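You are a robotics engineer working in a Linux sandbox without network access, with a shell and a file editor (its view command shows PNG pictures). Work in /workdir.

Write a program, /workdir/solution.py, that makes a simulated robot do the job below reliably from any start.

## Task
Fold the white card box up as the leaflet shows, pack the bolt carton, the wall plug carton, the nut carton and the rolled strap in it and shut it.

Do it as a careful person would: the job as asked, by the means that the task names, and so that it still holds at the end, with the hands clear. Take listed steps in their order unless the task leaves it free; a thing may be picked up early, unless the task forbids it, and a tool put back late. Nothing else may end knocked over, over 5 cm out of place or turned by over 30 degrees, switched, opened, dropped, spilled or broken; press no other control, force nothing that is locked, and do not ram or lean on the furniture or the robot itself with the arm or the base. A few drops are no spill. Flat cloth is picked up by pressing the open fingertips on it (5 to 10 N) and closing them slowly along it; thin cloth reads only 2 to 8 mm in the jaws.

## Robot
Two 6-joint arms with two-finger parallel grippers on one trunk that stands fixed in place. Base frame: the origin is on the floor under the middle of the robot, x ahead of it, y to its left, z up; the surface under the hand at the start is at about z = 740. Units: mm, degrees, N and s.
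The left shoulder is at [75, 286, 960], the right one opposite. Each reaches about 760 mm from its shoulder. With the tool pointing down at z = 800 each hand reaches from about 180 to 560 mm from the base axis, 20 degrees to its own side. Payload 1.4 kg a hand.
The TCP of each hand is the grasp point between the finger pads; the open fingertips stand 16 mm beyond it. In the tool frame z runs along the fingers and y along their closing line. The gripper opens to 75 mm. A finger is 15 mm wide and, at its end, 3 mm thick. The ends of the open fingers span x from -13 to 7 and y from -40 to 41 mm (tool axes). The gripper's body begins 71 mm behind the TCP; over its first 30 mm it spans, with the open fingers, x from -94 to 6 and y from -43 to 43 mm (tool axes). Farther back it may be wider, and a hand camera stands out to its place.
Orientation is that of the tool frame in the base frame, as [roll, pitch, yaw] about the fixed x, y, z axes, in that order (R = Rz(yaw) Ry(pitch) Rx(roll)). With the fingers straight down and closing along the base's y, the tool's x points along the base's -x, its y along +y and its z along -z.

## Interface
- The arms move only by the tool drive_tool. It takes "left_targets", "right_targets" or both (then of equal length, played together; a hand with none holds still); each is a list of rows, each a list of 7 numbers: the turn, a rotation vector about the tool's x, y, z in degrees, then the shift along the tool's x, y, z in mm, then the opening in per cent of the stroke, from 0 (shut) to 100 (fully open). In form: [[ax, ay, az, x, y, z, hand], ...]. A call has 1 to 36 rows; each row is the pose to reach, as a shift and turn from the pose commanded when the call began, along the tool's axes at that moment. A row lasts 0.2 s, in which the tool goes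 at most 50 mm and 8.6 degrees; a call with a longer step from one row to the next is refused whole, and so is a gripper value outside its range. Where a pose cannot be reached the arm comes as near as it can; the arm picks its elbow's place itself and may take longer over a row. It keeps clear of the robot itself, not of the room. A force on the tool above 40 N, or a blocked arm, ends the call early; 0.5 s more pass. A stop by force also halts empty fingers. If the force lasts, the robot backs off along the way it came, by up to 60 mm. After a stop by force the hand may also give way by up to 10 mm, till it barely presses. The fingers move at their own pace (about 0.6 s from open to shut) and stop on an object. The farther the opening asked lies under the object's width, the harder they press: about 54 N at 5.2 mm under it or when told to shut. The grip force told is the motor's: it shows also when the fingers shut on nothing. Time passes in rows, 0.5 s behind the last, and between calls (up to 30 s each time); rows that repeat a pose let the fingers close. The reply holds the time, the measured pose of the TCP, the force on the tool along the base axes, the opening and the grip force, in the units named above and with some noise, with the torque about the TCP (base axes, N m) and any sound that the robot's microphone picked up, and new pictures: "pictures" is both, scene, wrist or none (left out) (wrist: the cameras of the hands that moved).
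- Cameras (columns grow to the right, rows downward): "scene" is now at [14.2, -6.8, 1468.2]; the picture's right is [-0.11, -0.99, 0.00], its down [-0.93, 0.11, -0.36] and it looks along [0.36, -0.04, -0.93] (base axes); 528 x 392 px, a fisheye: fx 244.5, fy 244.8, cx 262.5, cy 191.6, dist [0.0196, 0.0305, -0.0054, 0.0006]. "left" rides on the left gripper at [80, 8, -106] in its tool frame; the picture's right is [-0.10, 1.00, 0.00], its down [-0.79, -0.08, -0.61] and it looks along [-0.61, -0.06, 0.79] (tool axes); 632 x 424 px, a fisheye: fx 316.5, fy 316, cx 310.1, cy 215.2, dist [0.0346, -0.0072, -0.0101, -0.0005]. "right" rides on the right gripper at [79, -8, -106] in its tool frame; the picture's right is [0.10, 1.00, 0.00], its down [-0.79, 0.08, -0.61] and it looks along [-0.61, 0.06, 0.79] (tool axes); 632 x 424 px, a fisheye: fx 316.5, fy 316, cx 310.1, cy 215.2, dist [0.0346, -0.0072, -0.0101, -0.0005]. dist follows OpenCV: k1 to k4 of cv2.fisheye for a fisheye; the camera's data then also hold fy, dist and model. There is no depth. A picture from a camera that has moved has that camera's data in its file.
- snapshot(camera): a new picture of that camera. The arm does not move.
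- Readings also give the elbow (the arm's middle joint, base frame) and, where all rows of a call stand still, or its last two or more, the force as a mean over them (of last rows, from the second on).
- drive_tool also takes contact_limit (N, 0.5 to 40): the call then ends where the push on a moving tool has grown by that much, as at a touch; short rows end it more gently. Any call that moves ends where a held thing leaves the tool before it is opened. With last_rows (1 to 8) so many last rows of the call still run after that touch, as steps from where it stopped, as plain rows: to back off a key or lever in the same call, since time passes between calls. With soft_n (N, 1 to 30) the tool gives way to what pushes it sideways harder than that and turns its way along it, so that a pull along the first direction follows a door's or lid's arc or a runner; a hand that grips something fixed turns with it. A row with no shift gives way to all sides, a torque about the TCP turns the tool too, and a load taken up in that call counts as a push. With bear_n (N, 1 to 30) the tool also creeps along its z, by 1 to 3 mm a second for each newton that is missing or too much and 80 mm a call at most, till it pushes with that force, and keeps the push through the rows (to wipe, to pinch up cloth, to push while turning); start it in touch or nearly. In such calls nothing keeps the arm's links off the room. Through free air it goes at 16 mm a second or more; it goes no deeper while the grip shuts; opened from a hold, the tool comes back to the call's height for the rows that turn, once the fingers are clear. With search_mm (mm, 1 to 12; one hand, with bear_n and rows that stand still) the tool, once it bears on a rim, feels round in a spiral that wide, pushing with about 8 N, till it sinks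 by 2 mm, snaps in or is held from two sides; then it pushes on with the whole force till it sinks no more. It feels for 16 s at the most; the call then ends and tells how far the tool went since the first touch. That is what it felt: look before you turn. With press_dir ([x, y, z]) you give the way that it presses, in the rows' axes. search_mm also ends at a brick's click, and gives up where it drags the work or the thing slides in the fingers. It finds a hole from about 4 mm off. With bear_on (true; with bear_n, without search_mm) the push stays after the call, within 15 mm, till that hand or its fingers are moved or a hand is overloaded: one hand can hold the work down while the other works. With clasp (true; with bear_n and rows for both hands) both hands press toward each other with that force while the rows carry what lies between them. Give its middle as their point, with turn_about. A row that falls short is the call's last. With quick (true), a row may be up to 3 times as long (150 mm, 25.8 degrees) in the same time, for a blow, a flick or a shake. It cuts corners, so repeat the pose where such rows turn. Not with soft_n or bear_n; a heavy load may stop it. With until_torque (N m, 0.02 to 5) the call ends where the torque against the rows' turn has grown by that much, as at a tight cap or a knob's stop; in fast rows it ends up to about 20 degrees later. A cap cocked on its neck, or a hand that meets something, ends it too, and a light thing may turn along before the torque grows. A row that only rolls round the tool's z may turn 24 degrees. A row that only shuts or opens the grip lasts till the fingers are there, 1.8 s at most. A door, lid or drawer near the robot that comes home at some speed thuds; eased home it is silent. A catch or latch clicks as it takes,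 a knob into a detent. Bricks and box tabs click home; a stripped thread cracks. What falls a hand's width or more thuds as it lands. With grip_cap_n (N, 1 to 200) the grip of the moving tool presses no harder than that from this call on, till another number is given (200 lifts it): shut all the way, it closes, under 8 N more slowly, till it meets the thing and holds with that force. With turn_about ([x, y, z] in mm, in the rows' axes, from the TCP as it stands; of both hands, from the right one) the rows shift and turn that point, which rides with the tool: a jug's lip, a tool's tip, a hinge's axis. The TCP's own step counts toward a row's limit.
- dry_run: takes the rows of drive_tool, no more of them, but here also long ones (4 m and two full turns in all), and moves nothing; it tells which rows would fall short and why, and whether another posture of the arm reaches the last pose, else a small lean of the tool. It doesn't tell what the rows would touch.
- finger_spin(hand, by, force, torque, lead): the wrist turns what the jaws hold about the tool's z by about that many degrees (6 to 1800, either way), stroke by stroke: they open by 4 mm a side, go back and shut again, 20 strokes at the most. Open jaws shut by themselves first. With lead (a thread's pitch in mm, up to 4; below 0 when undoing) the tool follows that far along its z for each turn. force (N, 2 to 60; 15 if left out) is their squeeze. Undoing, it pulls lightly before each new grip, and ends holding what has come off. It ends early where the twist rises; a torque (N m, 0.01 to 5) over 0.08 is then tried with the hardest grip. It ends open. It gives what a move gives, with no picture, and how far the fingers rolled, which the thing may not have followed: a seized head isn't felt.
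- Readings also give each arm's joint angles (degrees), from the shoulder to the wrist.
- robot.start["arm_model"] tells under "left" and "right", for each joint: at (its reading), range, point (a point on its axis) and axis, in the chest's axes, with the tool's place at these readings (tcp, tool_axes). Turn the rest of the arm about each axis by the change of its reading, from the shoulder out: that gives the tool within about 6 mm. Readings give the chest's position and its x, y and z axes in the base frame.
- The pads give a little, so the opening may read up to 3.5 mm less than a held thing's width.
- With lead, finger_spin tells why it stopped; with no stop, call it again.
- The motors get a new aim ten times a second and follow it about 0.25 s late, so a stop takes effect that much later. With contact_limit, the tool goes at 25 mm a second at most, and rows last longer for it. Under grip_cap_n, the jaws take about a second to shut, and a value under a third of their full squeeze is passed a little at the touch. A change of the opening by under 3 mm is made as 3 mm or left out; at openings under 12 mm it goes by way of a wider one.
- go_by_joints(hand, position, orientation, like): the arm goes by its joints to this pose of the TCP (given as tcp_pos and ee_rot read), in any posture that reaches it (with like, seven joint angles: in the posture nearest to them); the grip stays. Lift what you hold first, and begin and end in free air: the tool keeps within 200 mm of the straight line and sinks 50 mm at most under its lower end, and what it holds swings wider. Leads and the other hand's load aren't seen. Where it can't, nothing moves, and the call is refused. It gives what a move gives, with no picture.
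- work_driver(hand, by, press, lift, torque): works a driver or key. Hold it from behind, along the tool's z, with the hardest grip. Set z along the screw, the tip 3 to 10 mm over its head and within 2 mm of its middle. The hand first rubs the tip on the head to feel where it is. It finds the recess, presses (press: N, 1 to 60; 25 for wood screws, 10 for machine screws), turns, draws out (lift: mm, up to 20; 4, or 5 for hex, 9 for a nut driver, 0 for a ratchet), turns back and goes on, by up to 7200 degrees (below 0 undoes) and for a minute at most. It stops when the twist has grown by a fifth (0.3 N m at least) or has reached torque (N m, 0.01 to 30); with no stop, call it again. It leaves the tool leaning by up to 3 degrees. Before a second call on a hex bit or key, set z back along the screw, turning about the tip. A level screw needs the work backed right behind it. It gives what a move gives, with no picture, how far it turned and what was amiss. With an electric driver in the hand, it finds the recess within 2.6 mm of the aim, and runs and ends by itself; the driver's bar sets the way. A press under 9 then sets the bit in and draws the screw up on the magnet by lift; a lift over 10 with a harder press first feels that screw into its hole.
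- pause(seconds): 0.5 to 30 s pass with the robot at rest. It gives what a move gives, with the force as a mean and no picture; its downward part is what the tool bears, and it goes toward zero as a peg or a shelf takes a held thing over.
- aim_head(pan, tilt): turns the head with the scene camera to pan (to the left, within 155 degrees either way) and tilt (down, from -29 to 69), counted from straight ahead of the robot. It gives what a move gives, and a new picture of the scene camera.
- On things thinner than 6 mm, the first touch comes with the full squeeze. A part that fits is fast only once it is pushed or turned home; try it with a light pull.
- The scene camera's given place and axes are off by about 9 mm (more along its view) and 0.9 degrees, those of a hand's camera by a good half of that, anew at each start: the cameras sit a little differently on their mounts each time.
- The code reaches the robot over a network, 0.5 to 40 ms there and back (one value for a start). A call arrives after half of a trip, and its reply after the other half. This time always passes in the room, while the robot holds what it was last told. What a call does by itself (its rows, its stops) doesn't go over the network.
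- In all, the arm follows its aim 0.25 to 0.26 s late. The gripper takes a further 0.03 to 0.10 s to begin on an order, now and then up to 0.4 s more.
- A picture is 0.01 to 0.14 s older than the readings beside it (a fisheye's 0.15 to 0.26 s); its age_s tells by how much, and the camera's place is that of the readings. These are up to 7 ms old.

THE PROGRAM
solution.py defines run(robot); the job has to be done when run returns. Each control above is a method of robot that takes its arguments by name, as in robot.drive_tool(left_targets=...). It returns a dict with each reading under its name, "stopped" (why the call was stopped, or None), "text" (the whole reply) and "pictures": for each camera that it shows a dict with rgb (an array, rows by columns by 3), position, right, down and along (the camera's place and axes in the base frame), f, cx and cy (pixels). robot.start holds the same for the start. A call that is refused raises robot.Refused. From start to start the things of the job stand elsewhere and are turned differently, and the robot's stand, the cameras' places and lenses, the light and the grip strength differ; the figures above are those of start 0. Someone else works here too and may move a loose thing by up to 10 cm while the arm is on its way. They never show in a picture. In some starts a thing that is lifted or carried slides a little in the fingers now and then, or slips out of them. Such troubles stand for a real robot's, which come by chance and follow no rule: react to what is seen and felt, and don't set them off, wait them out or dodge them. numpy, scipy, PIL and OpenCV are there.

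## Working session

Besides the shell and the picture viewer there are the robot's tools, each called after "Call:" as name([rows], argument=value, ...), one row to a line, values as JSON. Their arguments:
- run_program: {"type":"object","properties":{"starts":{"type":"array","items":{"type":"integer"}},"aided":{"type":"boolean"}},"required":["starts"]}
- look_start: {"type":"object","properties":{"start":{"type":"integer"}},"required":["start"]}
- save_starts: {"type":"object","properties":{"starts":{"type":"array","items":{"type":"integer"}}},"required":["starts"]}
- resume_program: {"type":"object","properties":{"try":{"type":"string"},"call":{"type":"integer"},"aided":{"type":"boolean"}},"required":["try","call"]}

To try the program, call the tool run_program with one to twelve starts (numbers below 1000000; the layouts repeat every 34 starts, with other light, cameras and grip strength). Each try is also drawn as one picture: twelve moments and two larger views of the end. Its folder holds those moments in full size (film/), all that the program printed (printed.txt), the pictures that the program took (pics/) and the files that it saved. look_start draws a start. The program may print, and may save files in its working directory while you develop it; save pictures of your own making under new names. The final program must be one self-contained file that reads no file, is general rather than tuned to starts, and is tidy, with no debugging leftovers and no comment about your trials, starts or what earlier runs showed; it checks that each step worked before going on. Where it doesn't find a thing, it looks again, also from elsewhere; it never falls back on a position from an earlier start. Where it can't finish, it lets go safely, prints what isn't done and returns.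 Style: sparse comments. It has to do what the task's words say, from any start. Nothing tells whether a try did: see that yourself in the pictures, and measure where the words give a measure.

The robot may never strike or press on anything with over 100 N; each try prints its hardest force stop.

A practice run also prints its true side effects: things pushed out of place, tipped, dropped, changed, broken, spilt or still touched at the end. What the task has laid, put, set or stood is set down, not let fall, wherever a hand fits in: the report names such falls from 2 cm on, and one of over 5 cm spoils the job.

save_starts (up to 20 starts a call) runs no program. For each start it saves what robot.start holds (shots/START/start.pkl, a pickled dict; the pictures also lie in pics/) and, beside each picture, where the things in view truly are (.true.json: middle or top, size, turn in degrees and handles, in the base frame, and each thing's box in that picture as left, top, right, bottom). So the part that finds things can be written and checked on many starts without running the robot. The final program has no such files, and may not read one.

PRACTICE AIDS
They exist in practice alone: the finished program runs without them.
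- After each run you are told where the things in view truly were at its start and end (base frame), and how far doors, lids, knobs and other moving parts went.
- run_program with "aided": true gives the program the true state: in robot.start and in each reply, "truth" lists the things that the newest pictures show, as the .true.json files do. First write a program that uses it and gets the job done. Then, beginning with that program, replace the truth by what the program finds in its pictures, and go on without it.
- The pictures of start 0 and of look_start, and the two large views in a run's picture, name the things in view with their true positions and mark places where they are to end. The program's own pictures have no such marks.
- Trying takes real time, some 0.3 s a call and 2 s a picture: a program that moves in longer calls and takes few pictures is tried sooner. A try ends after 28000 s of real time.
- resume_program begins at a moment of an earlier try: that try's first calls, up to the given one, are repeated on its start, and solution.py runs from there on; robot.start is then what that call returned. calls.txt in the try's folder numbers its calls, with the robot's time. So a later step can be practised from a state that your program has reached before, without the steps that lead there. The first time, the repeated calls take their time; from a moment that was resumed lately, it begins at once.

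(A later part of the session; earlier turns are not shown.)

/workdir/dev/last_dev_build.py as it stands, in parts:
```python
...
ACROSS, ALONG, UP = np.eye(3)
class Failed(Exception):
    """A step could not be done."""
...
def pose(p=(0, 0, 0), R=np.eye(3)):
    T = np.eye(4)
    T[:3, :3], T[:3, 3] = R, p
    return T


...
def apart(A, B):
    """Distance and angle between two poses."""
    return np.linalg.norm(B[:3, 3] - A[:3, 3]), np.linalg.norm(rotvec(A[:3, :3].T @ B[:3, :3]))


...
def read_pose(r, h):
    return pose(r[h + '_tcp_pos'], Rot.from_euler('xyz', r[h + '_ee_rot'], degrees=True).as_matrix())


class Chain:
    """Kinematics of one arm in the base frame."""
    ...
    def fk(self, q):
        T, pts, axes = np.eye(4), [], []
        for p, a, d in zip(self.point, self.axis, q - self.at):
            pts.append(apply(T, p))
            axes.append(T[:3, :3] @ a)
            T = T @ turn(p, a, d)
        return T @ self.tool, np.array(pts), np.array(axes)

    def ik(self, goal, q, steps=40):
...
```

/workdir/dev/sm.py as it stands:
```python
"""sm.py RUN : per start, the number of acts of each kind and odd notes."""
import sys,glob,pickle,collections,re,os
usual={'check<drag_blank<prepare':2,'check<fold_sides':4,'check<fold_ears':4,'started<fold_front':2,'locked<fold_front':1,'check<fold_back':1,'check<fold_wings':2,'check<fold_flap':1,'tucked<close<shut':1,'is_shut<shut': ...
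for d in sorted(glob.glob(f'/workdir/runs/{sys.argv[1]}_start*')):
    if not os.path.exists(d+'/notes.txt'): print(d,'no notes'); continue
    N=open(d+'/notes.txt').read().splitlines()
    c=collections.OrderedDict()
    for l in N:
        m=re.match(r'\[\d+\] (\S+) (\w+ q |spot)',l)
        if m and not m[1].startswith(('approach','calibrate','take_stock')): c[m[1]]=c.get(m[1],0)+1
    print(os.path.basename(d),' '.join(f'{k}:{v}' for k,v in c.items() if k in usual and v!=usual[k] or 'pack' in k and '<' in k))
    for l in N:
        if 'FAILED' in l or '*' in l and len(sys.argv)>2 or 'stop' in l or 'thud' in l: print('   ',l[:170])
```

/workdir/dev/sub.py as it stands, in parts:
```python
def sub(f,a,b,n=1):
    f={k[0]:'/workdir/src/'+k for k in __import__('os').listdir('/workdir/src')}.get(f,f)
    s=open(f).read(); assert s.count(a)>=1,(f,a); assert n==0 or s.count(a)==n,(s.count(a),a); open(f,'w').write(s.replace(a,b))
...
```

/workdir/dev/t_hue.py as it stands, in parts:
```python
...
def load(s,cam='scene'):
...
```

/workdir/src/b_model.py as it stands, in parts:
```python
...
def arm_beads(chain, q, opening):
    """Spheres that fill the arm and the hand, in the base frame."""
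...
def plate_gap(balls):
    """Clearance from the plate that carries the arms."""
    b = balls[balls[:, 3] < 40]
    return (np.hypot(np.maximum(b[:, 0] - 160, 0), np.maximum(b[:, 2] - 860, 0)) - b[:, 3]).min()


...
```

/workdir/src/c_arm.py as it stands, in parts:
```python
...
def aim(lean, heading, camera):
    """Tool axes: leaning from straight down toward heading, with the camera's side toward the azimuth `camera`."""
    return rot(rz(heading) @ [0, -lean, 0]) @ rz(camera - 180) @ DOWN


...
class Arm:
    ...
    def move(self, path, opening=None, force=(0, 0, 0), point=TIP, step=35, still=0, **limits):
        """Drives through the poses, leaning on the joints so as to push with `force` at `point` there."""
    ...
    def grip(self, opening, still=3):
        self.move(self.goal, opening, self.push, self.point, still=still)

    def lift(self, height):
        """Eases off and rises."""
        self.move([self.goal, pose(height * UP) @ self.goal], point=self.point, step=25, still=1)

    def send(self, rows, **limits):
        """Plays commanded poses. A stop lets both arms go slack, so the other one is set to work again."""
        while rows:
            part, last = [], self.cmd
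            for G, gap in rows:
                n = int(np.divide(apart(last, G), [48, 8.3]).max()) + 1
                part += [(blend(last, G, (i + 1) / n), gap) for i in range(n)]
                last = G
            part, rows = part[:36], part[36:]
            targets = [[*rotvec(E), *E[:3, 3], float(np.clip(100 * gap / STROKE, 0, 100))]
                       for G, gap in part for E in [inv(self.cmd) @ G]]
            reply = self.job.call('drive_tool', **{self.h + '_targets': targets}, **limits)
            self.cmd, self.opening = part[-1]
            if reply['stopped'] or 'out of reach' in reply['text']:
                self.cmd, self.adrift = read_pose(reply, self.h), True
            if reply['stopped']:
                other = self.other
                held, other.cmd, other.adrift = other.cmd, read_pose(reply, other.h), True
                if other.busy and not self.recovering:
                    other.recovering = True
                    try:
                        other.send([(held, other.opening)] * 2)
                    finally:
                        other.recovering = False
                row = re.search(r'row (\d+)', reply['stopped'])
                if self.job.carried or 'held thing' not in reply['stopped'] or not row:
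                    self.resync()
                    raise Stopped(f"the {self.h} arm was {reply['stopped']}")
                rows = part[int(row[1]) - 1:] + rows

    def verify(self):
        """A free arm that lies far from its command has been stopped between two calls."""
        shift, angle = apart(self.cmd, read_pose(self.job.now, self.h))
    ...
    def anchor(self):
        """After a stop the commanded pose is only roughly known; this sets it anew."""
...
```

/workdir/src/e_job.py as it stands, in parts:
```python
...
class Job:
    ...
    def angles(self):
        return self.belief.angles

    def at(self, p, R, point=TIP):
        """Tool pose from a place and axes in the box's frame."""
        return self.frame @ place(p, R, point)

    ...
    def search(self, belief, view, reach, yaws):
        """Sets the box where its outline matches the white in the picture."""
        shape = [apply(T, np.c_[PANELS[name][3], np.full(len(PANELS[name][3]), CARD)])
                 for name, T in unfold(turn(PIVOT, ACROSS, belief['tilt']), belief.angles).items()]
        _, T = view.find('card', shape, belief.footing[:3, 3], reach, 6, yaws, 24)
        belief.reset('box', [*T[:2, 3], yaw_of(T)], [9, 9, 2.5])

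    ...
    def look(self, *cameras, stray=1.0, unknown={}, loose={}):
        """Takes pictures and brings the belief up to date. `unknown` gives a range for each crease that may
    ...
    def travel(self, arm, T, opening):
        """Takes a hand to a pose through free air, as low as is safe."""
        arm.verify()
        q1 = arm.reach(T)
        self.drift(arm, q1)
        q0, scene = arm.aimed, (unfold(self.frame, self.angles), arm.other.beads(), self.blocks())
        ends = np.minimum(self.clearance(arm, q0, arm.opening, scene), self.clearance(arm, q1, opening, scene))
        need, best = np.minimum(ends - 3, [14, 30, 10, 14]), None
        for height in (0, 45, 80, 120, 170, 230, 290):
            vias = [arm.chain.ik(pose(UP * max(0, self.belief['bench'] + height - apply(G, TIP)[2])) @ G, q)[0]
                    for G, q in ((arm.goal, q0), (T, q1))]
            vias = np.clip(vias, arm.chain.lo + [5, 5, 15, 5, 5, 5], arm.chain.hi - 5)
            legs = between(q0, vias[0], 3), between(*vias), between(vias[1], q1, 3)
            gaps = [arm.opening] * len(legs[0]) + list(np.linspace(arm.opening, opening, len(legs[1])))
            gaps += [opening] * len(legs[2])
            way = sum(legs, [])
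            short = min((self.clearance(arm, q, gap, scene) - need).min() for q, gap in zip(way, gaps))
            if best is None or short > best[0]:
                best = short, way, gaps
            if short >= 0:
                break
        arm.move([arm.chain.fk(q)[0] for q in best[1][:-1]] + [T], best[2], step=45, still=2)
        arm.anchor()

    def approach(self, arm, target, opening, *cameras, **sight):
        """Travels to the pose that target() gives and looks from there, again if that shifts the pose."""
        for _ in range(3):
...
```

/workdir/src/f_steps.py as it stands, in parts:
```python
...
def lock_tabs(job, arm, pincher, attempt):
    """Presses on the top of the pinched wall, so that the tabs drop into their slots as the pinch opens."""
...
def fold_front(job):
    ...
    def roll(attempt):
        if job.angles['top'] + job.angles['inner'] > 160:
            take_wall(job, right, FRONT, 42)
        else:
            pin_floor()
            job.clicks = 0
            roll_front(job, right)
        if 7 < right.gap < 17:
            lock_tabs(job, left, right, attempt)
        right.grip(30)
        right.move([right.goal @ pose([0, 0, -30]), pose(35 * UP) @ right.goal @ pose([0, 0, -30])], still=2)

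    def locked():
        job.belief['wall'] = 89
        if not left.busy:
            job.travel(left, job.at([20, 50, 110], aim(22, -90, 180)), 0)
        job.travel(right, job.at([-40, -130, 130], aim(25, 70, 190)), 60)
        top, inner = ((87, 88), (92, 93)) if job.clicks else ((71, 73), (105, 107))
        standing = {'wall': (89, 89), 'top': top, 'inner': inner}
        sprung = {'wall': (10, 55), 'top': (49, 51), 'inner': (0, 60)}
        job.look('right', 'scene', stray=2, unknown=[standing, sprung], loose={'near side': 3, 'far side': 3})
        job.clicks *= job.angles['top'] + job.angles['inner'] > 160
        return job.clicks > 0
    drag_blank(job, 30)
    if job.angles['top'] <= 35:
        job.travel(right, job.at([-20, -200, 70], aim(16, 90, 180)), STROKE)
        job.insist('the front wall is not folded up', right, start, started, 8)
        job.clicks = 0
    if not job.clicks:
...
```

```bash
cd /workdir; sed -n 60,133p src/b_model.py; cat > /tmp/q.py <<'E'
exec(open('/workdir/dev/vt2.py').read())
import glob
for d in sorted(glob.glob('/workdir/runs/1[01][0489]_*')):
    try: L,K=pickle.load(open(d+'/log.pkl','rb'))
    except Exception as e: continue
    st=K[0]['after'][0]['now'] if K else None
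    ch=Chain(st,'right')
    for a,l in zip(L,L[1:]):
        if l['at']=='roll<fold_front' and l['name']=='drive_tool':
            q0=np.array(a['now']['right_joint angles'])[ch.k]; q1=np.array(l['now']['right_joint angles'])[ch.k]
            T=ch.fk(q0)[0]
            g=lambda G: plate_gap(arm_beads(ch,ch.ik(G,q0)[0],30))
            print(d[14:],l['n'],T[:3,3].round(),'now %.0f back %.0f backup %.0f up55 %.0f end %.0f'%(g(T),g(T@pose([0,0,-30])),g(pose(35*UP)@T@pose([0,0,-30])),g(pose(55*UP)@T),plate_gap(arm_beads(ch,q1,30))), 'moved %.0f'%np.linalg.norm(ch.fk(q1)[0][:3,3]-T[:3,3]))
            break
E
python3 /tmp/q.py | cut -c1-200
```

```text
    return np.vstack([np.c_[np.linspace(a, b, n), np.linspace(*np.broadcast_to(r, 2), n)]
                      for a, b, r in capsules for n in [int(np.linalg.norm(np.subtract(b, a)) / np.min(r) / 0.8) + 2]])


def hand_beads(T, opening):
    parts = [((x, -32, z), (x, 32, z), 12) for x in (-84, -64, -44, -24, -5) for z in (-82, -93)]
    parts += [((-44, 0, -110), (-44, 0, -150), 31), ((-10, 0, -112), (75, 0, -122), 11),
              ((88, -6, -118), (88, 6, -118), 20)]
    for s in (-1, 1):
        for z, back in zip((14, 8, 1, -7, -16, -26, -37, -48, -60), (-5, -10, -15, -20, -25, -32, -42, -55, -80)):
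            r = 1.5 + 0.125 * (16 - z)
            y = s * (opening / 2 + r)
            parts.append(((7 - r, y, z), (back + r, y, z), r))
    hand = beads(parts)
    return np.c_[apply(T, hand[:, :3]), hand[:, 3]]


def arm_beads(chain, q, opening):
    """Spheres that fill the arm and the hand, in the base frame."""
    T, p, axis = chain.fk(q)
    along = rot(13.7 * axis[2]) @ unit(p[3] - p[2])
    knee = p[3] - 195 * along
    arm = beads([(p[0], p[1], 45), (p[1], p[2], 34), (p[2], knee, 46), (knee, p[3], 28), (p[2], p[3], 28),
                 (p[3] - 6 * axis[3], p[3] + 6 * axis[3], 35), (p[3], p[4], 30),
                 (p[4] - 45 * axis[4], p[4] + 35 * axis[4], 35)])
    return np.vstack([arm, hand_beads(T, opening)])


def bead_gap(a, b):
    return (cdist(a[:, :3], b[:, :3]) - a[:, 3:] - b[:, 3]).min()


def plate_gap(balls):
    """Clearance from the plate that carries the arms."""
    b = balls[balls[:, 3] < 40]
    return (np.hypot(np.maximum(b[:, 0] - 160, 0), np.maximum(b[:, 2] - 860, 0)) - b[:, 3]).min()


def block_gap(balls, blocks):
    """Least clearance from things on the bench, each given by its outline and its top."""
    return min([(np.hypot(np.maximum(outline_distance(outline, balls[:, :2]), 0), np.maximum(balls[:, 2] - top, 0))
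                 - balls[:, 3]).min() for outline, top in blocks], default=999)


def card_gaps(balls, poses):
    """Least clearance between the spheres and each panel."""
    gaps = {}
    for name, T in poses.items():
        p = apply(inv(T), balls[:, :3])
        side = np.maximum(outline_distance(PANELS[name][3], p[:, :2]), 0)
        gaps[name] = (np.hypot(side, np.maximum(np.abs(p[:, 2] - CARD / 2) - CARD / 2, 0)) - balls[:, 3]).min()
    return gaps


def touching(poses, name, point, R, opening=0, tip=(0, 0, 16)):
    """Tool pose with the tip at a panel's point, backed off its outer face until the hand just touches it."""
    out = -poses[name][:3, 2]
    T = pose(apply(poses[name], point) + 70 * out - R @ tip, R)
    for _ in range(12):
        T[:3, 3] -= out * card_gaps(hand_beads(T, opening), {name: poses[name]})[name]
    return T


def rectangle(length, width):
    return np.array([(1, -1, 0), (1, 1, 0), (-1, 1, 0), (-1, -1, 0)]) * [length / 2, width / 2, 0]


ITEM_HEIGHT, BOARD_HEIGHT, BENCH_DEPTH = 22, 12, 510
BOARD = rectangle(190, 280)
# name: (outline, width in the jaws, place on the box's floor)
ITEMS = {'bolt carton': (rectangle(112, 36), 36, (-28, -26)),
         'wall plug carton': (rectangle(75, 40), 40, (-52, 30)),
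         'nut carton': (rectangle(55, 40), 40, (22, 30)),
         'rolled strap': (np.array([rz(a) @ [24, 0, 0] for a in range(0, 360, 20)]), 48, (60, -24))}
108_start300 224 [365. 195. 776.] now 40 back 19 backup 19 up55 40 end 20 moved 70
108_start301 224 [350. 206. 781.] now 25 back 4 backup 4 up55 25 end 6 moved 60
108_start302 227 [331. 194. 787.] now 5 back -16 backup -15 up55 5 end 0 moved 8
108_start303 208 [379. 171. 773.] now 55 back 35 backup 35 up55 55 end 35 moved 65
108_start304 212 [347. 168. 766.] now 22 back 2 backup 2 up55 22 end 1 moved 70
108_start305 243 [375. 212. 806.] now 48 back 24 backup 25 up55 48 end 2 moved 63
108_start306 212 [366. 161. 765.] now 42 back 23 backup 23 up55 42 end 23 moved 71
108_start307 253 [375. 197. 771.] now 51 back 31 backup 31 up55 51 end 29 moved 69
108_start308 195 [391. 167. 765.] now 66 back 48 backup 48 up55 66 end 47 moved 71
108_start309 194 [379. 177. 767.] now 56 back 37 backup 37 up55 56 end 35 moved 70
108_start310 211 [366. 171. 764.] now 43 back 23 backup 23 up55 43 end 22 moved 70
108_start311 212 [367. 184. 781.] now 42 back 21 backup 21 up55 42 end 21 moved 61
109_start312 210 [381. 157. 761.] now 58 back 39 backup 39 up55 58 end 38 moved 71
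109_start313 220 [354. 183. 777.] now 28 back 7 backup 7 up55 28 end 6 moved 59
109_start314 207 [350. 191. 777.] now 25 back 4 backup 4 up55 25 end 4 moved 65
109_start315 199 [370. 187. 773.] now 45 back 25 backup 25 up55 45 end 25 moved 64
109_start316 231 [351. 174. 780.] now 26 back 6 backup 6 up55 26 end 5 moved 60
109_start317 206 [364. 175. 768.] now 41 back 21 backup 21 up55 41 end 20 moved 71
109_start318 202 [368. 187. 779.] now 43 back 22 backup 22 up55 43 end 22 moved 69
109_start319 208 [370. 174. 768.] now 46 back 26 backup 26 up55 46 end 25 moved 72
109_start320 217 [382. 199. 790.] now 57 back 36 backup 37 up55 57 end 32 moved 50
109_start321 201 [373. 166. 759.] now 51 back 32 backup 32 up55 51 end 28 moved 71
109_start322 239 [382. 173. 762.] now 59 back 40 backup 40 up55 59 end 39 moved 66
109_start341 221 [377. 194. 767.] now 53 back 33 backup 33 up55 53 end 31 moved 71
110_start323 221 [357. 178. 770.] now 33 back 13 backup 13 up55 33 end 13 moved 73
110_start324 212 [376. 177. 781.] now 51 back 30 backup 30 up55 51 end 27 moved 59
110_start325 204 [373. 166. 765.] now 50 back 31 backup 31 up55 50 end 29 moved 68
110_start326 191 [369. 178. 770.] now 45 back 25 backup 25 up55 45 end 23 moved 69
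110_start327 228 [355. 176. 785.] now 30 back 8 backup 9 up55 30 end 9 moved 57
110_start328 219 [375. 178. 780.] now 50 back 30 backup 31 up55 51 end 29 moved 58
110_start329 213 [368. 174. 768.] now 45 back 25 backup 25 up55 45 end 24 moved 69
110_start330 217 [349. 179. 772.] now 24 back 4 backup 4 up55 24 end 4 moved 71
110_start331 222 [374. 173. 769.] now 50 back 30 backup 30 up55 50 end 28 moved 70
110_start332 212 [367. 186. 781.] now 41 back 20 backup 20 up55 41 end 19 moved 49
110_start333 226 [368. 176. 780.] now 43 back 22 backup 23 up55 43 end 19 moved 61
110_start356 248 [392. 177. 761.] now 66 back 51 backup 51 up55 66 end 49 moved 57
114_start386585 242 [365. 181. 782.] now 39 back 19 backup 19 up55 39 end 18 moved 59
114_start514 201 [360. 160. 767.] now 36 back 17 backup 17 up55 36 end 15 moved 69
114_start517 202 [361. 193. 777.] now 36 back 15 backup 15 up55 36 end 13 moved 50
114_start519 209 [360. 183. 768.] now 36 back 16 backup 16 up55 36 end 17 moved 73
114_start520 231 [353. 174. 780.] now 27 back 6 backup 6 up55 27 end 4 moved 61
114_start527 232 [354. 183. 771.] now 30 back 11 backup 11 up55 30 end 9 moved 70
114_start534 214 [346. 177. 771.] now 22 back 2 backup 2 up55 22 end 2 moved 69
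114_start540 234 [336. 194. 784.] now 10 back -11 backup -11 up55 10 end -0 moved 18
114_start542 223 [349. 161. 765.] now 25 back 5 backup 5 up55 25 end 5 moved 71
114_start928412 200 [351. 187. 779.] now 25 back 5 backup 5 up55 25 end 4 moved 62
```

```bash
cd /workdir; python3 - <<'E'
import glob,re
for f in sorted(glob.glob('runs/*/notes.txt')):
    if int(f[5:8])<77: continue
    out=[];c=0
    for l in open(f):
        if 'heard' in l and 'click' in l and ('roll' in l or 'lock' in l): c+=l.count('click')
        if 'locked<' in l and '!!' not in l:
            m=re.search(r'top=(\S+) inner=(\S+)',l)
            out.append(f"c{c}:{m[1] if m else '-'}/{m[2] if m else '-'}"); c=0
    if len(out)>1 or (out and not out[0].startswith('c2')): print(f[5:-10],' '.join(out[:6]))
E
sed -n 870,947p src/f_steps.py
```

```text
077_start10 c0:76(70)/111(108) c2:87(89)/92(90)
108_start302 c2:-/- c0:92(90)/95(90)
108_start304 c2:-/- c0:90(88)/97(91)
108_start305 c0:-/- c2:90(90)/97(90)*
108_start307 c2:-/- c0:87(89)/92(90)
109_start316 c0:-/- c2:91(88)/97(91)
109_start320 c0:-/- c2:86(89)/92(90)
114_start540 c2:47(89)*/-1(90)* c0:73(94)*/106(86)* c0:76(94)*/109(85)* c0:72(94)*/101(85)* c0:75(93)*/110(86)* c0:80(94)*/108(86)*
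            lower_lid(job, left, right)
            tuck_flap(job, right, left, 6 + attempt)
        pressed = is_tucked() and press_lid(job, right, left, 3 + attempt)

    def is_shut():
        if left.busy:
            job.back_off(left)
        job.park(right)
        job.look('scene', stray=3, unknown=[down, sprung])
        if is_tucked():
            # Seen from behind, a lid that is ajar stands out against the bench.
            job.travel(left, job.at([0, 70, 150], aim(10, -90, 130)), STROKE)
            job.look('left', stray=3, unknown=down)
        else:
            job.travel(left, job.at([-140, 70, 160], aim(18, 0, 180)), STROKE)
            job.look('left', 'scene', stray=3, unknown=[down, sprung])
            job.park(left)
        return pressed and is_tucked() and job.angles['back'] + job.angles['lid'] > 176
    if job.angles['back'] < 45 or not is_shut():
        job.insist('the lid is not shut', right, close, is_shut)


def slide_in(job):
    """Pushes the shut box back where it overhangs the bench's edge."""
    left = job.left

    def overhang():
        return job.edge + 102 - job.frame[0, 3]

    def push(_):
        inward, way = job.along(ACROSS), overhang() + 10
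        T = touching(unfold(job.frame, job.angles), 'near side', [-120, 0, 0], job.frame[:3, :3] @ aim(20, 0, 90))
        job.travel(left, pose(-20 * inward) @ T, 0)
        job.belief.reset('box', job.belief['box'] + [*(way * inward[:2]), 0], [6, 4, 3])
        left.move([pose(d * inward) @ T for d in (0, way, way, way - 20)], step=10, still=1)

    def check():
        job.travel(left, job.at([-60, 70, 150], aim(10, -90, 130)), STROKE)
        job.look('left', 'scene', stray=3)
        return overhang() < 15
    if overhang() >= 15:
        job.insist('the box overhangs the bench', left, push, check, 2)


STEPS = [(survey, 'finding the things'), (prepare, 'laying the blank ready'), (fold_sides, 'the sides'),
         (fold_ears, 'the ears'), (fold_front, 'the front wall'), (fold_back, 'the back wall'),
         (fold_wings, "the lid's wings"), (fold_flap, "the lid's flap"), (pack, 'packing'), (shut, 'shutting the lid'),
         (slide_in, "sliding the box in from the bench's edge")]


def withdraw(job):
    """Lets go of everything and takes both hands away."""
    for arm in job.arms:
        try:
            if arm is job.right and arm.busy and job.belief['tilt'] > 5:
                steer(job, arm)
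            if arm.busy:
                job.back_off(arm)
            job.park(arm)
        except (Failed, job.robot.Refused) as trouble:
            print(f'The {arm.h} arm stays where it is: {trouble}.')
    job.belief.reset('tilt', 0, 0.05)


def run(robot):
    """Each step picks up where things stand, so after a setback it is simply begun again."""
    job, steps, setbacks = Job(robot), list(STEPS), 0
    while steps:
        try:
            steps[0][0](job)
            del steps[0]
        except (Failed, robot.Refused, np.linalg.LinAlgError) as trouble:
            withdraw(job)
            setbacks += 1
            if setbacks > 5:
                print(f'Stopped: {trouble}. Not done: ' + ', '.join(what for _, what in steps) + '.')
                return
    withdraw(job)
```

```bash
cd /workdir; python3 dev/sm.py 114 | cut -c1-250 | head -40; grep CROWD runs/114_*/notes.txt | cut -c1-220 | head -12
```

```text
114_start386585 check<drag_blank<prepare:3 check<fold_sides:5 started<fold_front:3 search_item<pack:5 check<pack:6 carry<pack:4 pull<carry<pack:1 is_shut<shut:2
    [225]   !! roll_front<roll<fold_front stopped in row 7 (right hand): the held thing left the tool; the commanded pose is now the measured one
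    [371]   !! lower<carry<pack stopped in row 8 (right hand): the force on the tool changed by as much as was asked; the commanded pose now lies on the row's line, as far al
114_start514 search_item<pack:5 carry<pack:4 check<pack:5 pull<carry<pack:1 is_shut<shut:4
    [372]   !! lower<carry<pack stopped in row 8 (right hand): the force on the tool changed by as much as was asked; the commanded pose now lies on the row's line, as far al
    [404]   !! back_off<is_shut<shut stopped in row 3 (left hand): the held thing left the tool; the commanded pose is now the measured one
114_start517 search_item<pack:5 check<pack:5 carry<pack:4 is_shut<shut:2
    [319]   !! lower<carry<pack stopped in row 8 (right hand): the force on the tool changed by as much as was asked; the commanded pose now lies on the row's line, as far al
114_start519 started<fold_front:3 search_item<pack:5 carry<pack:4 check<pack:6 pull<carry<pack:2 is_shut<shut:2
    [193]   !! roll_front<roll<fold_front stopped in row 10 (right hand): the held thing left the tool; the commanded pose is now the measured one
    [335]   !! lower<carry<pack stopped in row 8 (right hand): the force on the tool changed by as much as was asked; the commanded pose now lies on the row's line, as far al
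    [379]   !! lower<carry<pack stopped in row 8 (right hand): the force on the tool changed by as much as was asked; the commanded pose now lies on the row's line, as far al
114_start520 check<drag_blank<prepare:4 search_item<pack:5 carry<pack:4 check<pack:6 pull<carry<pack:2 is_shut<shut:2
114_start527 check<fold_sides:6 started<fold_front:3 search_item<pack:7 carry<pack:4 check<pack:6 pull<carry<pack:2 is_shut<shut:2
    [215]   !! roll_front<roll<fold_front stopped in row 7 (right hand): the held thing left the tool; the commanded pose is now the measured one
114_start534 search_item<pack:5 check<pack:8 carry<pack:4 pull<carry<pack:2 is_shut<shut:2
    [198]   !! roll_front<roll<fold_front stopped in row 2 (right hand): the held thing left the tool; the commanded pose is now the measured one
    [400]   !! lower<carry<pack stopped in row 8 (right hand): the force on the tool changed by as much as was asked; the commanded pose now lies on the row's line, as far al
114_start540 locked<fold_front:30
    [208]   !! roll_front<roll<fold_front stopped in row 8 (right hand): the held thing left the tool; the commanded pose is now the measured one
    [210]   !! roll_front<roll<fold_front stopped in row 3 (right hand): the held thing left the tool; the commanded pose is now the measured one
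    [350] FAILED Failed("the inner wall's tabs have not clicked home") 
    [483] FAILED Failed("the inner wall's tabs have not clicked home") 
    [615] FAILED Failed("the inner wall's tabs have not clicked home") 
    [747] FAILED Failed("the inner wall's tabs have not clicked home") 
    [879] FAILED Failed("the inner wall's tabs have not clicked home") 
    [1023] FAILED Failed("the inner wall's tabs have not clicked home") 
114_start542 started<fold_front:3 search_item<pack:5 check<pack:7 carry<pack:4 is_shut<shut:2
    [205]   !! roll_front<roll<fold_front stopped in row 9 (right hand): the held thing left the tool; the commanded pose is now the measured one
    [207]   !! roll_front<roll<fold_front stopped in row 2 (right hand): the held thing left the tool; the commanded pose is now the measured one
    [338]   !! ferry<carry<pack stopped in row 5 (right hand): the held thing left the tool; the commanded pose is now the measured one
    [350]   !! ferry<carry<pack stopped in row 5 (right hand): the held thing left the tool; the commanded pose is now the measured one
    [361]   !! ferry<carry<pack stopped in row 3 (right hand): the held thing left the tool; the commanded pose is now the measured one
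    [436]   !! tuck_flap<close<shut stopped in row 17 (right hand): the held thing left the tool; the commanded pose is now the measured one
114_start928412 search_item<pack:5 carry<pack:4 check<pack:8 pull<carry<pack:3 is_shut<shut:4
runs/114_start514/notes.txt:[287] CROWD rolled strap to nut carton gap -3 way 43
runs/114_start514/notes.txt:[295] CROWD wall plug carton to nut carton gap 3 way 33
runs/114_start519/notes.txt:[296] CROWD rolled strap to nut carton gap 14 way 19
runs/114_start519/notes.txt:[304] CROWD wall plug carton to nut carton gap 8 way 6
runs/114_start520/notes.txt:[319] CROWD nut carton to wall plug carton gap -3 way 42
runs/114_start520/notes.txt:[327] CROWD rolled strap to nut carton gap 8 way 50
runs/114_start527/notes.txt:[319] CROWD nut carton to wall plug carton gap -3 way 38
runs/114_start527/notes.txt:[327] CROWD rolled strap to nut carton gap 8 way 54
runs/114_start534/notes.txt:[301] CROWD nut carton to wall plug carton gap 8 way 30
runs/114_start542/notes.txt:[310] CROWD nut carton to wall plug carton gap 20 way 16
```

```bash
cd /workdir; for r in 108_start302 108_start304 108_start307 108_start305; do echo $r; grep -n "locked<\|click\|FAILED\|== fold_back" runs/$r/notes.txt | cut -c1-200 | head -8; done; cat dev/mk.sh; sed -n 1,80p dev/hooks.py 2>/dev/null | cut -c1-200; ls dev
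```

```text
108_start302
68:[222]   !! grip<lock_tabs<roll heard: click, click
71:[228]   LOW elbow/gap/limit/plate/block travel<locked<fold_front right [ 62.6  55.2  47.1  -1.6 150. ] [53.2 35.7 80.8 36.6 82.8 41. ]
72:[229]   !! travel<locked<fold_front right hand out of reach, approached as far as the arm can: row 1 (row 1: the arm would meet the robot's body; short by 26.0 mm and 1.0 degrees)
73:[232] locked<fold_front rs q 27 0.47 [362 251   1   0] err [ 3.9 -5.6 -1.   0. ] top=92(90) inner=95(90) ns=89(89) fs=90(89)
74:[233] == fold_back clock 491.8
108_start304
64:[207]   !! grip<lock_tabs<roll heard: click, click
66:[213]   LOW elbow/gap/limit/plate/block travel<locked<fold_front right [ 59.3  55.9  41.8   1.  157.6] [51.3 37.8 78.3 41.4 83.7 37. ]
67:[216] locked<fold_front rs q 75 0.67 [365 257   1   0] err [-2.7  8.3  0.8 -0. ] top=90(88) inner=97(91)
68:[217] == fold_back clock 458.5
108_start307
61:[193] FAILED Failed('the right arm cannot reach [373. 231. 802.]') 
64:[204] FAILED Failed('the right arm cannot reach [373. 240. 802.]') 
67:[215] FAILED Failed('the right arm cannot reach [373. 250. 804.]') 
74:[248]   !! grip<lock_tabs<roll heard: click, click
76:[254]   LOW elbow/gap/limit/plate/block travel<locked<fold_front right [ 29.3  56.8  27.   20.9 143.1] [50.5 46.  63.5 47.2 82.9 42.4]
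77:[257] locked<fold_front rs q 67 0.68 [385 283   0   0] err [-9.6 11.2  1.7 -0. ] wall=87(90) top=87(89) inner=92(90) ns=89(89) fs=90(89)
78:[258] == fold_back clock 545.0
108_start305
67:[246] locked<fold_front rs q 62 0.81 [386 253  -3   0] err [ 10. -11.  -2.  -0.] wall=53(52) inner=16(16) ns=79(81)
70:[263]   !! grip<lock_tabs<roll heard: click, click
72:[273] locked<fold_front rs q 68 0.61 [386 253  -2   0] err [  9.8 -10.   -1.4  -0. ] top=90(90) inner=97(90)* ns=90(89) fs=92(89)
73:[274] == fold_back clock 569.6
#!/bin/sh
# mk.sh [until] [run step] : development build
cd /workdir; cat src/?_*.py dev/hooks.py > solution.py
echo "UNTIL = '$1'" >> solution.py
if [ -n "$2" ]; then r=$(basename $(ls -d runs/$2* | head -1)); echo "RESUME = ('$r', '$3')" >> solution.py; python3 -c "
import pickle; print('resume', '$r', pickle.load(open('runs/$r/state.pkl','rb'))['$3'][0])"; else echo "RESUME = None" >> solution.py; fi
echo "WATCH = '$4'" >> solution.py; python3 -c "import solution"


# ---- development hooks
import pickle, os, copy, time, traceback, sys
np.set_printoptions(suppress=True, linewidth=220, precision=1)
SHORT = {'left side': 'near side', 'right side': 'far side', 'left front ear': 'near front ear', 'right front ear': 'far front ear', 'left back ear': 'near back ear', 'right back ear': 'far back ear',
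def abbr(k): return k if ' ' not in k else ''.join(w[0] for w in k.split())
WATCH = ''
class D: n = 0; log = []; out = None; truth = {}; box = None; things = {}; shown = {}; looks = []; marks = {}; fresh = set()
def note(*a):
    D.out.write(f'[{D.n}] ' + ' '.join(str(x) for x in a) + '\n'); D.out.flush()
def where(skip=2):
    f, names = sys._getframe(skip), []
    while f and f.f_code.co_name not in ('run', 'dev_run'):
        if f.f_code.co_name not in ('<lambda>', 'insist', 'look', 'call', 'send', 'move', 'play', 'act') and not f.f_code.co_name.startswith('dev_'): names.append(f.f_code.co_name)
        f = f.f_back
    return '<'.join(names[:3])
def freeze(job):
    s = {k: v for k, v in job.__dict__.items() if k not in ('robot', 'arms', 'left', 'right', 'views', 'belief', 'now')}
    s['now'] = {k: v for k, v in job.now.items() if k not in ('pictures', 'truth')}
    return copy.deepcopy((s, job.belief.x, job.belief.P, [{k: v for k, v in a.__dict__.items() if k not in ('job', 'chain')} for a in job.arms], D.truth, D.box, D.things))
def thaw(state, robot):
    s, x, P, arms, D.truth, D.box, D.things = copy.deepcopy(state)
    class R: start = s['now']
    job = Job(R); job.robot = robot; job.__dict__.update(s); job.belief.x, job.belief.P = x, P
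    for a, d in zip(job.arms, arms): a.__dict__.update(d)
    return job
_call, _look, _spot, _rows, _travel, _send = Job.call, Job.look, Job.spot, Arm.rows, Job.travel, Arm.send
def dev_call(job, control, **k):
    r = _call(job, control, **k); D.n += 1
    for t in r.get('truth', []) if r.get('pictures') else []:
        if 'now' in t: D.truth[SHORT.get(t['name'][15:], t['name'])] = t['now']; D.fresh.add(SHORT.get(t['name'][15:]))
        elif t['name'] == 'white card box':
            G = pose(t['centre'], rz(t['yaw']) @ rx(t['tilt'])) @ pose([0, 0, -1.5]) @ inv(turn(PIVOT, ACROSS, t['tilt'])); D.box = np.array([*G[:2, 3], t['yaw'], t['tilt']])
        else: D.things[t['name']] = t
    for l in r['text'].split('\n'):
        if 'out of reach' in l or l.startswith(('heard', 'stopped')): note('  !!', where(), l[:150])
    if r.get('stopped') == 'stopped by force': note('  !!', where(), 'late stop', r.get('stops so far'))
    D.log.append(dict(n=D.n, name=control, at=where(), now={k: v for k, v in r.items() if k not in ('text',)}, cmd={a.h: a.cmd for a in job.arms}, want={a.h: a.goal for a in job.arms}, tool={a.h: a.to
    if WATCH and control == 'drive_tool' and where().split('<')[0] == WATCH.split(':')[0]:
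        for c in WATCH.split(':')[1:]: dev_call(job, 'snapshot', camera=c)
    return r
def dev_look(job, *cams, **k):
    state, n0 = freeze(job), D.n; D.fresh = set(); t = time.time()
    job.views = []
    try: _look(job, *cams, **k)
    finally:
        D.looks.append(dict(n0=n0, n=D.n, state=state, cams=cams, args=k, after=freeze(job), at=where()))
        report(job, ''.join(v.name[0] for v in job.views))
_view = Job.view
def dev_view(job, c):
    v = _view(job, c); job.views = getattr(job, 'views', [])[-3:] + [v]; return v
Job.view = dev_view
def report(job, cams):
    b = job.belief; q = b.judge(job.views); est = np.r_[b['box'], b['tilt']]; bits = []
    for name in NAMES[1:]:
        tr = D.truth.get(name) if name in D.fresh else None
        if abs(b[name] - D.shown.get(name, 0)) > 2.5 or tr is not None and abs(tr - b[name]) > 4:
            bits.append(f'{abbr(name)}={b[name]:.0f}' + (f'({tr:.0f})' + '*' * int(abs(tr - b[name]) > 6) if tr is not None else '')); D.shown[name] = b[name]
    note(where(3), cams, 'q %.0f %.2f' % q, est.round().astype(int), 'err', (est - D.box) if D.box is not None else '', *bits)
def dev_spot(job, name, view, at, reach):
    ok = _spot(job, name, view, at, reach); t = D.things.get(name); T = job.items.get(name)
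    note(where(), 'spot', name, view.name, ok and T[:3, 3].round(), ok and t and ('err', T[:3, 3] + 11 * UP - t['centre'], round((yaw_of(T) - t['yaw'] + 90) % 180 - 90), 'tilt', t.get('tilt')))
    return ok
def dev_rows(arm, *a):
    rows = _rows(arm, *a); worst = np.full(5, 999.); other = arm.other.beads(); q = arm.readings; blocks = arm.job.blocks(); held = [b for n, b in zip([0] * (len(blocks) - len(arm.job.items)) + list(a
    for G, gap in rows[::2] + rows[-1:]:
        q, _ = arm.chain.ik(G, q); balls = arm_beads(arm.chain, q + arm.zero, gap)
        worst = np.minimum(worst, [q[2], bead_gap(balls, other), min((q - arm.chain.lo).min(), (arm.chain.hi - q).min()), plate_gap(balls), block_gap(balls, held)])
    if (worst < [30, 15, 1, 4, 3]).any(): note('  LOW elbow/gap/limit/plate/block', where(), arm.h, worst, q)
    return rows
Job.call, Job.look, Job.spot, Arm.rows = dev_call, dev_look, dev_spot, dev_rows
def save():
    pickle.dump(D.marks, open('state.pkl', 'wb')); pickle.dump((D.log, D.looks), open('log.pkl', 'wb'))
real_run, real_job = run, Job
class Until(Exception): pass
def run(robot):
    global Job, STEPS
    D.out = open('notes.txt', 'w'); first = 0; D.n, D.log, D.looks, D.truth, D.box, D.things, D.shown, D.marks = 0, [], [], {}, None, {}, {}, {}
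    all_steps = STEPS; names = [s.__name__ for s, _ in STEPS]
arm.py
base.py
bel0.pkl
cal.pkl
crowd.py
devbot.py
devlib.py
ends.py
exp.sh
exp0.py
exp1.py
exp10.py
exp11.py
exp12.py
exp13.py
exp14.py
exp15.py
exp16.py
exp17.py
exp18.py
exp19.py
exp2.py
exp20.py
exp21.py
exp22.py
exp23.py
exp3.py
exp4.py
exp5.py
exp6.py
exp7.py
exp8.py
exp9.py
fake.py
fits0.pkl
good_111.py
good_113.py
hooks.py
hsearch.py
last_dev_build.py
layouts.pkl
lg.py
lib1.py
lib2.py
lib3.py
lib4.py
lib5.py
m_starts.py
mk.sh
model.py
off.py
plan.py
pv.py
show.py
sight.py
sm.py
sub.py
t_arm.py
t_cal.py
t_cal2.py
t_cal3.py
t_cmd.py
t_col.py
t_false.py
t_find.py
t_fit0.py
t_fr.py
t_fr2.py
t_grip.py
t_h1.py
t_hold.py
t_hue.py
t_hue2.py
t_k.py
t_kin.py
t_lay.py
t_p1.py
t_p2.py
t_pk.py
t_r1.py
t_reach.py
t_rect.py
t_room.py
t_sh.py
t_spot.py
t_tip.py
t_v1.py
t_v2.py
t_v3.py
t_w.py
t_w2.py
t_w3.py
t_w4.py
t_w5.py
t_w6.py
t_w7.py
vt.py
vt2.py
```

```bash
cd /workdir; python3 - <<'E'
exec(open('dev/sub.py').read())
sub('src/f_steps.py', """            lock_tabs(job, left, right, attempt)
        right.grip(30)
        right.move([right.goal @ pose([0, 0, -30]), pose(35 * UP) @ right.goal @ pose([0, 0, -30])], still=2)

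    def locked():
        job.belief['wall'] = 89
        if not left.busy:
            job.travel(left, job.at([20, 50, 110], aim(22, -90, 180)), 0)
        job.travel(right, job.at([-40, -130, 130], aim(25, 70, 190)), 60)
        top, inner = ((87, 88), (92, 93)) if job.clicks else ((71, 73), (105, 107))
        standing = {'wall': (89, 89), 'top': top, 'inner': inner}
        sprung = {'wall': (10, 55), 'top': (49, 51), 'inner': (0, 60)}
        job.look('right', 'scene', stray=2, unknown=[standing, sprung], loose={'near side': 3, 'far side': 3})
        job.clicks *= job.angles['top'] + job.angles['inner'] > 160
        return job.clicks > 0
""", """            lock_tabs(job, left, right, attempt)

    def locked():
        job.belief['wall'] = 89
        if not left.busy:
            job.travel(left, job.at([20, 50, 110], aim(22, -90, 180)), 0)
        right.grip(30)
        right.lift(55)
        top, inner = ((87, 88), (92, 93)) if job.clicks else ((71, 73), (105, 107))
        standing = {'wall': (89, 89), 'top': top, 'inner': inner}
        sprung = {'wall': (10, 55), 'top': (49, 51), 'inner': (0, 60)}
        # A click is given up only after a second look from elsewhere.
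        for p in ([-40, -130, 130], [-30, -180, 160])[:1 + bool(job.clicks)]:
            job.travel(right, job.at(p, aim(25, 70, 190)), 60)
            job.look('right', 'scene', stray=2, unknown=[standing, sprung], loose={'near side': 3, 'far side': 3})
            if job.angles['top'] + job.angles['inner'] > 160:
                return job.clicks > 0
        job.clicks = 0
        return False
""")
sub('src/c_arm.py', """            if reply['stopped'] or 'out of reach' in reply['text']:
                self.cmd, self.adrift = read_pose(reply, self.h), True
""", """            short = 'out of reach' in reply['text']
            if reply['stopped'] or short:
                self.cmd, self.adrift = read_pose(reply, self.h), True
""")
sub('src/c_arm.py', """                rows = part[int(row[1]) - 1:] + rows
""", """                rows = part[int(row[1]) - 1:] + rows
            elif short and not rows:
                self.aimed = self.joints
""")
sub('src/e_job.py', """step=45, still=2)
        arm.anchor()
""", """step=45, still=2)
        arm.anchor()
        if apart(arm.goal, T)[0] > 25:
            raise Failed(f'the {arm.h} arm is held up by the robot itself')
""")
E
sed -n '/== pack/,/== shut/p' runs/114_start542/notes.txt | cut -c1-200 | head -60; ls runs/114_start542; sed -n '/^# Packing/,/^# Shutting/p' src/f_steps.py | head -240
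```

```text
[317] == pack clock 701.6
[319] approach<take_wall<seize r q 58 0.70 [421 211  29   0] err [ 1.7  6.6  0.5 -0. ]
[326] pack rs q 85 0.73 [360  90  37   0] err [ 0.6  6.8  1.2 -0. ]
[327] search_item<pack spot bolt carton scene False False
[329] search_item<pack spot bolt carton scene [ 407. -240.  753.] ('err', array([7. , 8.3, 0.7]), 0, 'tilt', 0)
[330] search_item<pack spot wall plug carton scene [ 480. -218.  753.] ('err', array([ 6.5, 10.1,  0.7]), 2, 'tilt', 0)
[331] search_item<pack spot nut carton scene [ 547. -262.  753.] ('err', array([ 4.9, 11.4,  0.7]), -2, 'tilt', 0)
[332] search_item<pack spot rolled strap scene [ 610. -192.  753.] ('err', array([ 4.3, 11.1,  0.7]), -90, 'tilt', 0)
[334] hover<pick_up<carry spot bolt carton right [ 406. -238.  753.] ('err', array([ 5.8, 10.3,  0.7]), 0, 'tilt', 0)
[334] hover<pick_up<carry spot wall plug carton right [ 478. -220.  753.] ('err', array([5.2, 8.3, 0.7]), 0, 'tilt', 0)
[334] hover<pick_up<carry spot nut carton right False False
[334] hover<pick_up<carry spot rolled strap right False False
[338]   !! ferry<carry<pack stopped in row 5 (right hand): the held thing left the tool; the commanded pose is now the measured one
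[343] check<pack spot bolt carton right [ 404. -236.  753.] ('err', array([1.7, 4.3, 0.7]), 1, 'tilt', 0)
[346] hover<pick_up<carry spot bolt carton right [ 406. -233.  753.] ('err', array([4.1, 6.7, 0.7]), 1, 'tilt', 0)
[346] hover<pick_up<carry spot wall plug carton right [ 476. -221.  753.] ('err', array([3.1, 7.5, 0.7]), 2, 'tilt', 0)
[346] hover<pick_up<carry spot nut carton right False False
[346] hover<pick_up<carry spot rolled strap right False False
[350]   !! ferry<carry<pack stopped in row 5 (right hand): the held thing left the tool; the commanded pose is now the measured one
[355] check<pack spot bolt carton right [ 403. -230.  753.] ('err', array([2.9, 4.8, 0.7]), 1, 'tilt', 0)
[358] hover<pick_up<carry spot bolt carton right [ 405. -227.  753.] ('err', array([5.3, 7.6, 0.7]), 1, 'tilt', 0)
[358] hover<pick_up<carry spot wall plug carton right [ 477. -220.  753.] ('err', array([4.3, 8.2, 0.7]), 0, 'tilt', 0)
[358] hover<pick_up<carry spot nut carton right False False
[358] hover<pick_up<carry spot rolled strap right False False
[361]   !! ferry<carry<pack stopped in row 3 (right hand): the held thing left the tool; the commanded pose is now the measured one
[366] check<pack spot bolt carton right [ 408. -222.  753.] ('err', array([2.9, 9.4, 0.7]), 0, 'tilt', 0)
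[369] hover<pick_up<carry spot bolt carton right [ 411. -223.  753.] ('err', array([6.1, 8.2, 0.7]), 0, 'tilt', 0)
[369] hover<pick_up<carry spot wall plug carton right [ 477. -221.  753.] ('err', array([4.5, 6.8, 0.7]), 0, 'tilt', 0)
[369] hover<pick_up<carry spot nut carton right False False
[369] hover<pick_up<carry spot rolled strap right False False
[375] carry<pack r q 47 0.70 [360  89  37   0] err [1.1 6.4 1.1 0. ]
[379] check<pack spot bolt carton right [351.  48. 744.] ('err', array([1.8, 4.9, 0.7]), 1, 'tilt', 0)
[381] hover<pick_up<carry spot wall plug carton right [ 479. -219.  753.] ('err', array([5.7, 8.8, 0.7]), 0, 'tilt', 0)
[381] hover<pick_up<carry spot nut carton right [ 548. -262.  753.] ('err', array([ 5.9, 11. ,  0.7]), 2, 'tilt', 0)
[381] hover<pick_up<carry spot rolled strap right False False
[387] carry<pack r q 54 0.68 [360  89  37   0] err [1.4 5.7 1.  0. ]
[391] check<pack spot wall plug carton right [298.  76. 744.] ('err', array([1.2, 3.3, 0.9]), -1, 'tilt', 0)
[393] hover<pick_up<carry spot nut carton right [ 549. -262.  753.] ('err', array([ 6.7, 11. ,  0.7]), 0, 'tilt', 0)
[393] hover<pick_up<carry spot rolled strap right [ 610. -194.  753.] ('err', array([3.9, 9. , 0.7]), -90, 'tilt', 0)
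[396]   LOW elbow/gap/limit/plate/block ferry<carry<pack right [ 47.8 246.2  20.7  66.   -8.9] [55.5 59.1 47.8 59.1 97.9 12.5]
[399] carry<pack r q 42 0.67 [361  89  37   0] err [2.1 6.4 0.9 0. ]
[403] check<pack spot nut carton right [357. 122. 744.] ('err', array([1.9, 5.7, 0.8]), 1, 'tilt', 0)
[403]   LOW elbow/gap/limit/plate/block travel<hover<pick_up right [ 23.6 249.1   8.3  66.   17. ] [11.6 59.9 48.8 48.7 96.6  4.8]
[405] hover<pick_up<carry spot rolled strap right [ 606. -192.  753.] ('err', array([-0.1, 11. ,  0.7]), -90, 'tilt', 0)
[408]   LOW elbow/gap/limit/plate/block ferry<carry<pack right [ 52.9 301.9  40.7  66.  -11. ] [49.3 54.5 56.9 46.  97.6  6.1]
[410] carry<pack r q 32 0.67 [362  89  37   0] err [ 4.5  4.6 -0.   0. ]
[414] check<pack spot rolled strap right [427. 105. 744.] ('err', array([-1.1,  4.9,  0.8]), 53, 'tilt', 0)
[414] == shut clock 895.7
calls.txt
film
film.png
log.pkl
notes.txt
pics
printed.txt
solution.py
state.pkl
# Packing

def search_item(job, name):
    """Looks for an item from the head, first with the arm where it is, then with the arm out of the way."""
    for reach in (160, 420):
        at = job.items.get(name, job.board)[:3, 3]
        if job.spot(name, job.view('scene'), at, reach):
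            return
        job.park(job.right)
    for lean, heading in ((10, 20), (25, 45), (30, 0)):
        job.travel(job.right, place([350, -120, 930], aim(lean, heading, 180 + heading)), STROKE)
        if job.spot(name, job.view('right'), at, 300):
            return
    raise Failed(f'the {name} is nowhere to be seen')


def jaws_for(name):
    return min(STROKE, ITEMS[name][1] + 34)


def rim_of(name):
    outline = ITEMS[name][0]
    return np.linspace(outline, np.roll(outline, 1, 0), 5).reshape(-1, 3)


def best_grasp(job, name, grasp):
    """The margin and the pose of the best way to take an item: easy, with room for the fingers, not far round,
    and not by the strap's buckle."""
    def margin(T):
        hand = hand_beads(T, jaws_for(name))
        room = min(block_gap(hand, job.item_blocks(name)), *card_gaps(hand, unfold(job.frame, job.angles)).values())
        return min(ease(job.right, [pose(70 * UP) @ T, T]), 2 + 5 * room)

    def merit(margin, T):
        return min(margin, 25) - apart(job.right.goal, T)[1] / 40 - 15 * (abs(T[:3, 1] @ job.buckle) > 0.7)
    angles = range(0, 360, 30 if name == 'rolled strap' else 180)
    poses = [job.items[name] @ pose(R=rz(angle)) @ grasp for angle in angles]
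    return max(((margin(T), T) for T in poses), key=lambda option: merit(*option))


def hover(job, name, target, opening):
    """Brings the right hand over an item and makes sure of where that and its neighbours lie."""
    for _ in range(4):
        T = target()
        job.travel(job.right, T, opening)
        view = job.view('right')
        if not job.spot(name, view, job.items[name][:3, 3], 130):
            search_item(job, name)
            continue
        for other in job.unpacked:
            if other != name:
                job.spot(other, view, job.items[name][:3, 3], 90)
        if max(apart(T, target())) < 15:
            return
    raise Failed(f'the {name} does not keep still')


def way_out(job, name):
    """The shift that takes an item to a place on the board that is within easy reach and clear of the others."""
    item, others = job.items[name], job.item_blocks(name)
    rim = apply(item, rim_of(name))

    def cost(way):
        gaps = [block_gap(np.c_[rim + t * way, np.zeros(len(rim))], others) for t in (0.25, 0.5, 0.75, 1)]
        far = np.linalg.norm((item[:3, 3] + way - job.right.chain.point[0])[:2])
        return max(far, 450) + 0.3 * np.linalg.norm(way) + 6 * max(0, 40 - gaps[-1]) + 50 * gaps.count(0)
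    spots = apply(job.board, [(u, v, 0) for u in range(-45, 46, 15) for v in range(-100, 101, 10)])
    return min((spots - item[:3, 3]) * [1, 1, 0], key=cost)


def pull(job, name):
    """Slides an item that lies too far out, or hemmed in, by a fingertip near the far edge of its top."""
    arm = job.right
    shoulder = arm.chain.point[0, :2]

    def on_top():
        item = job.items[name]
        heading = azimuth(item[:2, 3] - shoulder)
        line = item[:3, 3] + np.outer(np.arange(20), rz(heading) @ ACROSS)
        p = line[outline_distance(apply(item, ITEMS[name][0])[:, :2], line[:, :2]) < -3][-1]
        lean = np.interp(np.linalg.norm(p[:2] - shoulder), [520, 730], [15, 56])
        return place(p + ITEM_HEIGHT * UP, aim(lean, heading, heading + 90))
    hover(job, name, lambda: pose(40 * UP) @ on_top(), 0)
    way, T = way_out(job, name), on_top()
    arm.move([T] * 3, force=np.outer([0.1, 0.5, 1], -8 * UP), step=8)
    job.items[name] = pose(way) @ job.items[name]
    arm.move([T, pose(way) @ T], force=4 * unit(way + 1e-6) - 8 * UP, step=14, still=1)
    arm.move(arm.goal, force=-6 * UP)
    arm.lift(60)
    arm.grip(STROKE)
    if not job.spot(name, job.view('right'), job.items[name][:3, 3], 130):
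        search_item(job, name)


def ferry(job, name, grasp, T):
    """Carries the held item to above a pose, low over the bench and just high enough over the box's walls."""
    arm, rim = job.right, rim_of(name)
    path = [arm.goal] + [arm.chain.fk(q)[0] for q in between(arm.aimed, arm.reach(pose(70 * UP) @ T), 2)]
    for G in path:
        clear = outline_distance(PANELS['floor'][3], apply(inv(job.frame) @ G @ inv(grasp), rim)[:, :2]).min()
        G[2, 3] = job.belief['bench'] + grasp[2, 3] + np.interp(clear, [35, 70], [76, 49])
    arm.move(path[0], step=15)
    job.items[name] = path[len(path) // 2] @ inv(grasp)
    arm.move(path, still=2)
    job.items[name] = arm.goal @ inv(grasp)


def lower(arm, T):
    """Lowers the held item until it rests on something."""
    with contextlib.suppress(Stopped):
        above = pose((arm.goal[2, 3] - T[2, 3] - 8) * UP) @ T
        arm.move([above, T], step=15, still=2, force=[0 * UP, -UP], contact_limit=12)


def pick_up(job, name, grasp):
    """Grips an item and gives the pose in which it did, or None."""
    arm, width = job.right, ITEMS[name][1]
    hover(job, name, lambda: pose(55 * UP) @ best_grasp(job, name, grasp)[1], jaws_for(name))
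    margin, source = best_grasp(job, name, grasp)
    if margin < 3:
        return None
    arm.move([pose(30 * UP) @ source, source], step=15, still=2, contact_limit=15)
    arm.grip(ITEM_HEIGHT - 7, 4)
    if name == 'rolled strap' and arm.gap > width - 1.6 and not job.buckle.any():
        job.buckle = source[:3, 1]
    elif min(abs(arm.gap - width), abs(arm.gap - ITEM_HEIGHT - 1)) < 5:
        return source
    arm.grip(STROKE)
    arm.lift(70)


def carry(job, name):
    arm = job.right

    def in_box(grasp):
        return job.frame @ pose([*ITEMS[name][2], CARD]) @ grasp
    grasp = max((place([3, 0, 8], aim(lean, 0, 180)) for lean in range(8, 46, 4)),
                key=lambda grasp: min(ease(arm, [pose(80 * UP) @ in_box(grasp), in_box(grasp)]), 10))
    if ease(arm, [pose(75 * UP) @ in_box(grasp), in_box(grasp)]) < 1:
        raise Failed('the box is out of reach')
    if best_grasp(job, name, grasp)[0] < 6:
        return pull(job, name)
    source = pick_up(job, name, grasp)
    if source is None:
        return
    job.carried = name
    try:
        ferry(job, name, grasp, in_box(grasp))
        job.look('right', stray=2)
        lower(arm, in_box(grasp))
    finally:
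        if arm.busy and arm.tool[2, 3] > max(in_box(grasp)[2, 3] + 12, source[2, 3] + 6):
            ferry(job, name, grasp, source)
            lower(arm, source)
        job.items[name], job.carried = arm.tool @ inv(grasp), None
        arm.grip(max(arm.gap, ITEM_HEIGHT) + 11)
        arm.lift(85 + min(0, in_box(grasp)[2, 3] - arm.goal[2, 3]))


def is_packed(job, name):
    """Whether the item lies on the box's floor, by what was last seen of it."""
    p = np.abs(apply(inv(job.frame) @ job.items[name], ITEMS[name][0])).max(0)
    return p[0] < 102 and p[1] < 76


def pack(job):
    arm = job.right
    seize(job)
    steer(job, arm, *clear_of_board(job, [PANELS['floor'][3]], max(360, job.edge + 80), 90, 37))
    let_go(job, arm)
    job.look('right', 'scene', stray=3, loose={'back': 2, 'lid': 2})
    for name in job.unpacked:
        search_item(job, name)
    for name in sorted(job.unpacked, key=lambda n: np.linalg.norm(job.items[n][:2, 3] - arm.chain.point[0, :2])):
        def check():
            if not job.spot(name, job.view('right'), job.items[name][:3, 3], 130):
                search_item(job, name)
            return is_packed(job, name)
        if not is_packed(job, name):
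            job.insist(f'the {name} is not in the box', arm, lambda _: carry(job, name), check, 8)
        job.unpacked.remove(name)
        del job.items[name]


# Shutting
```

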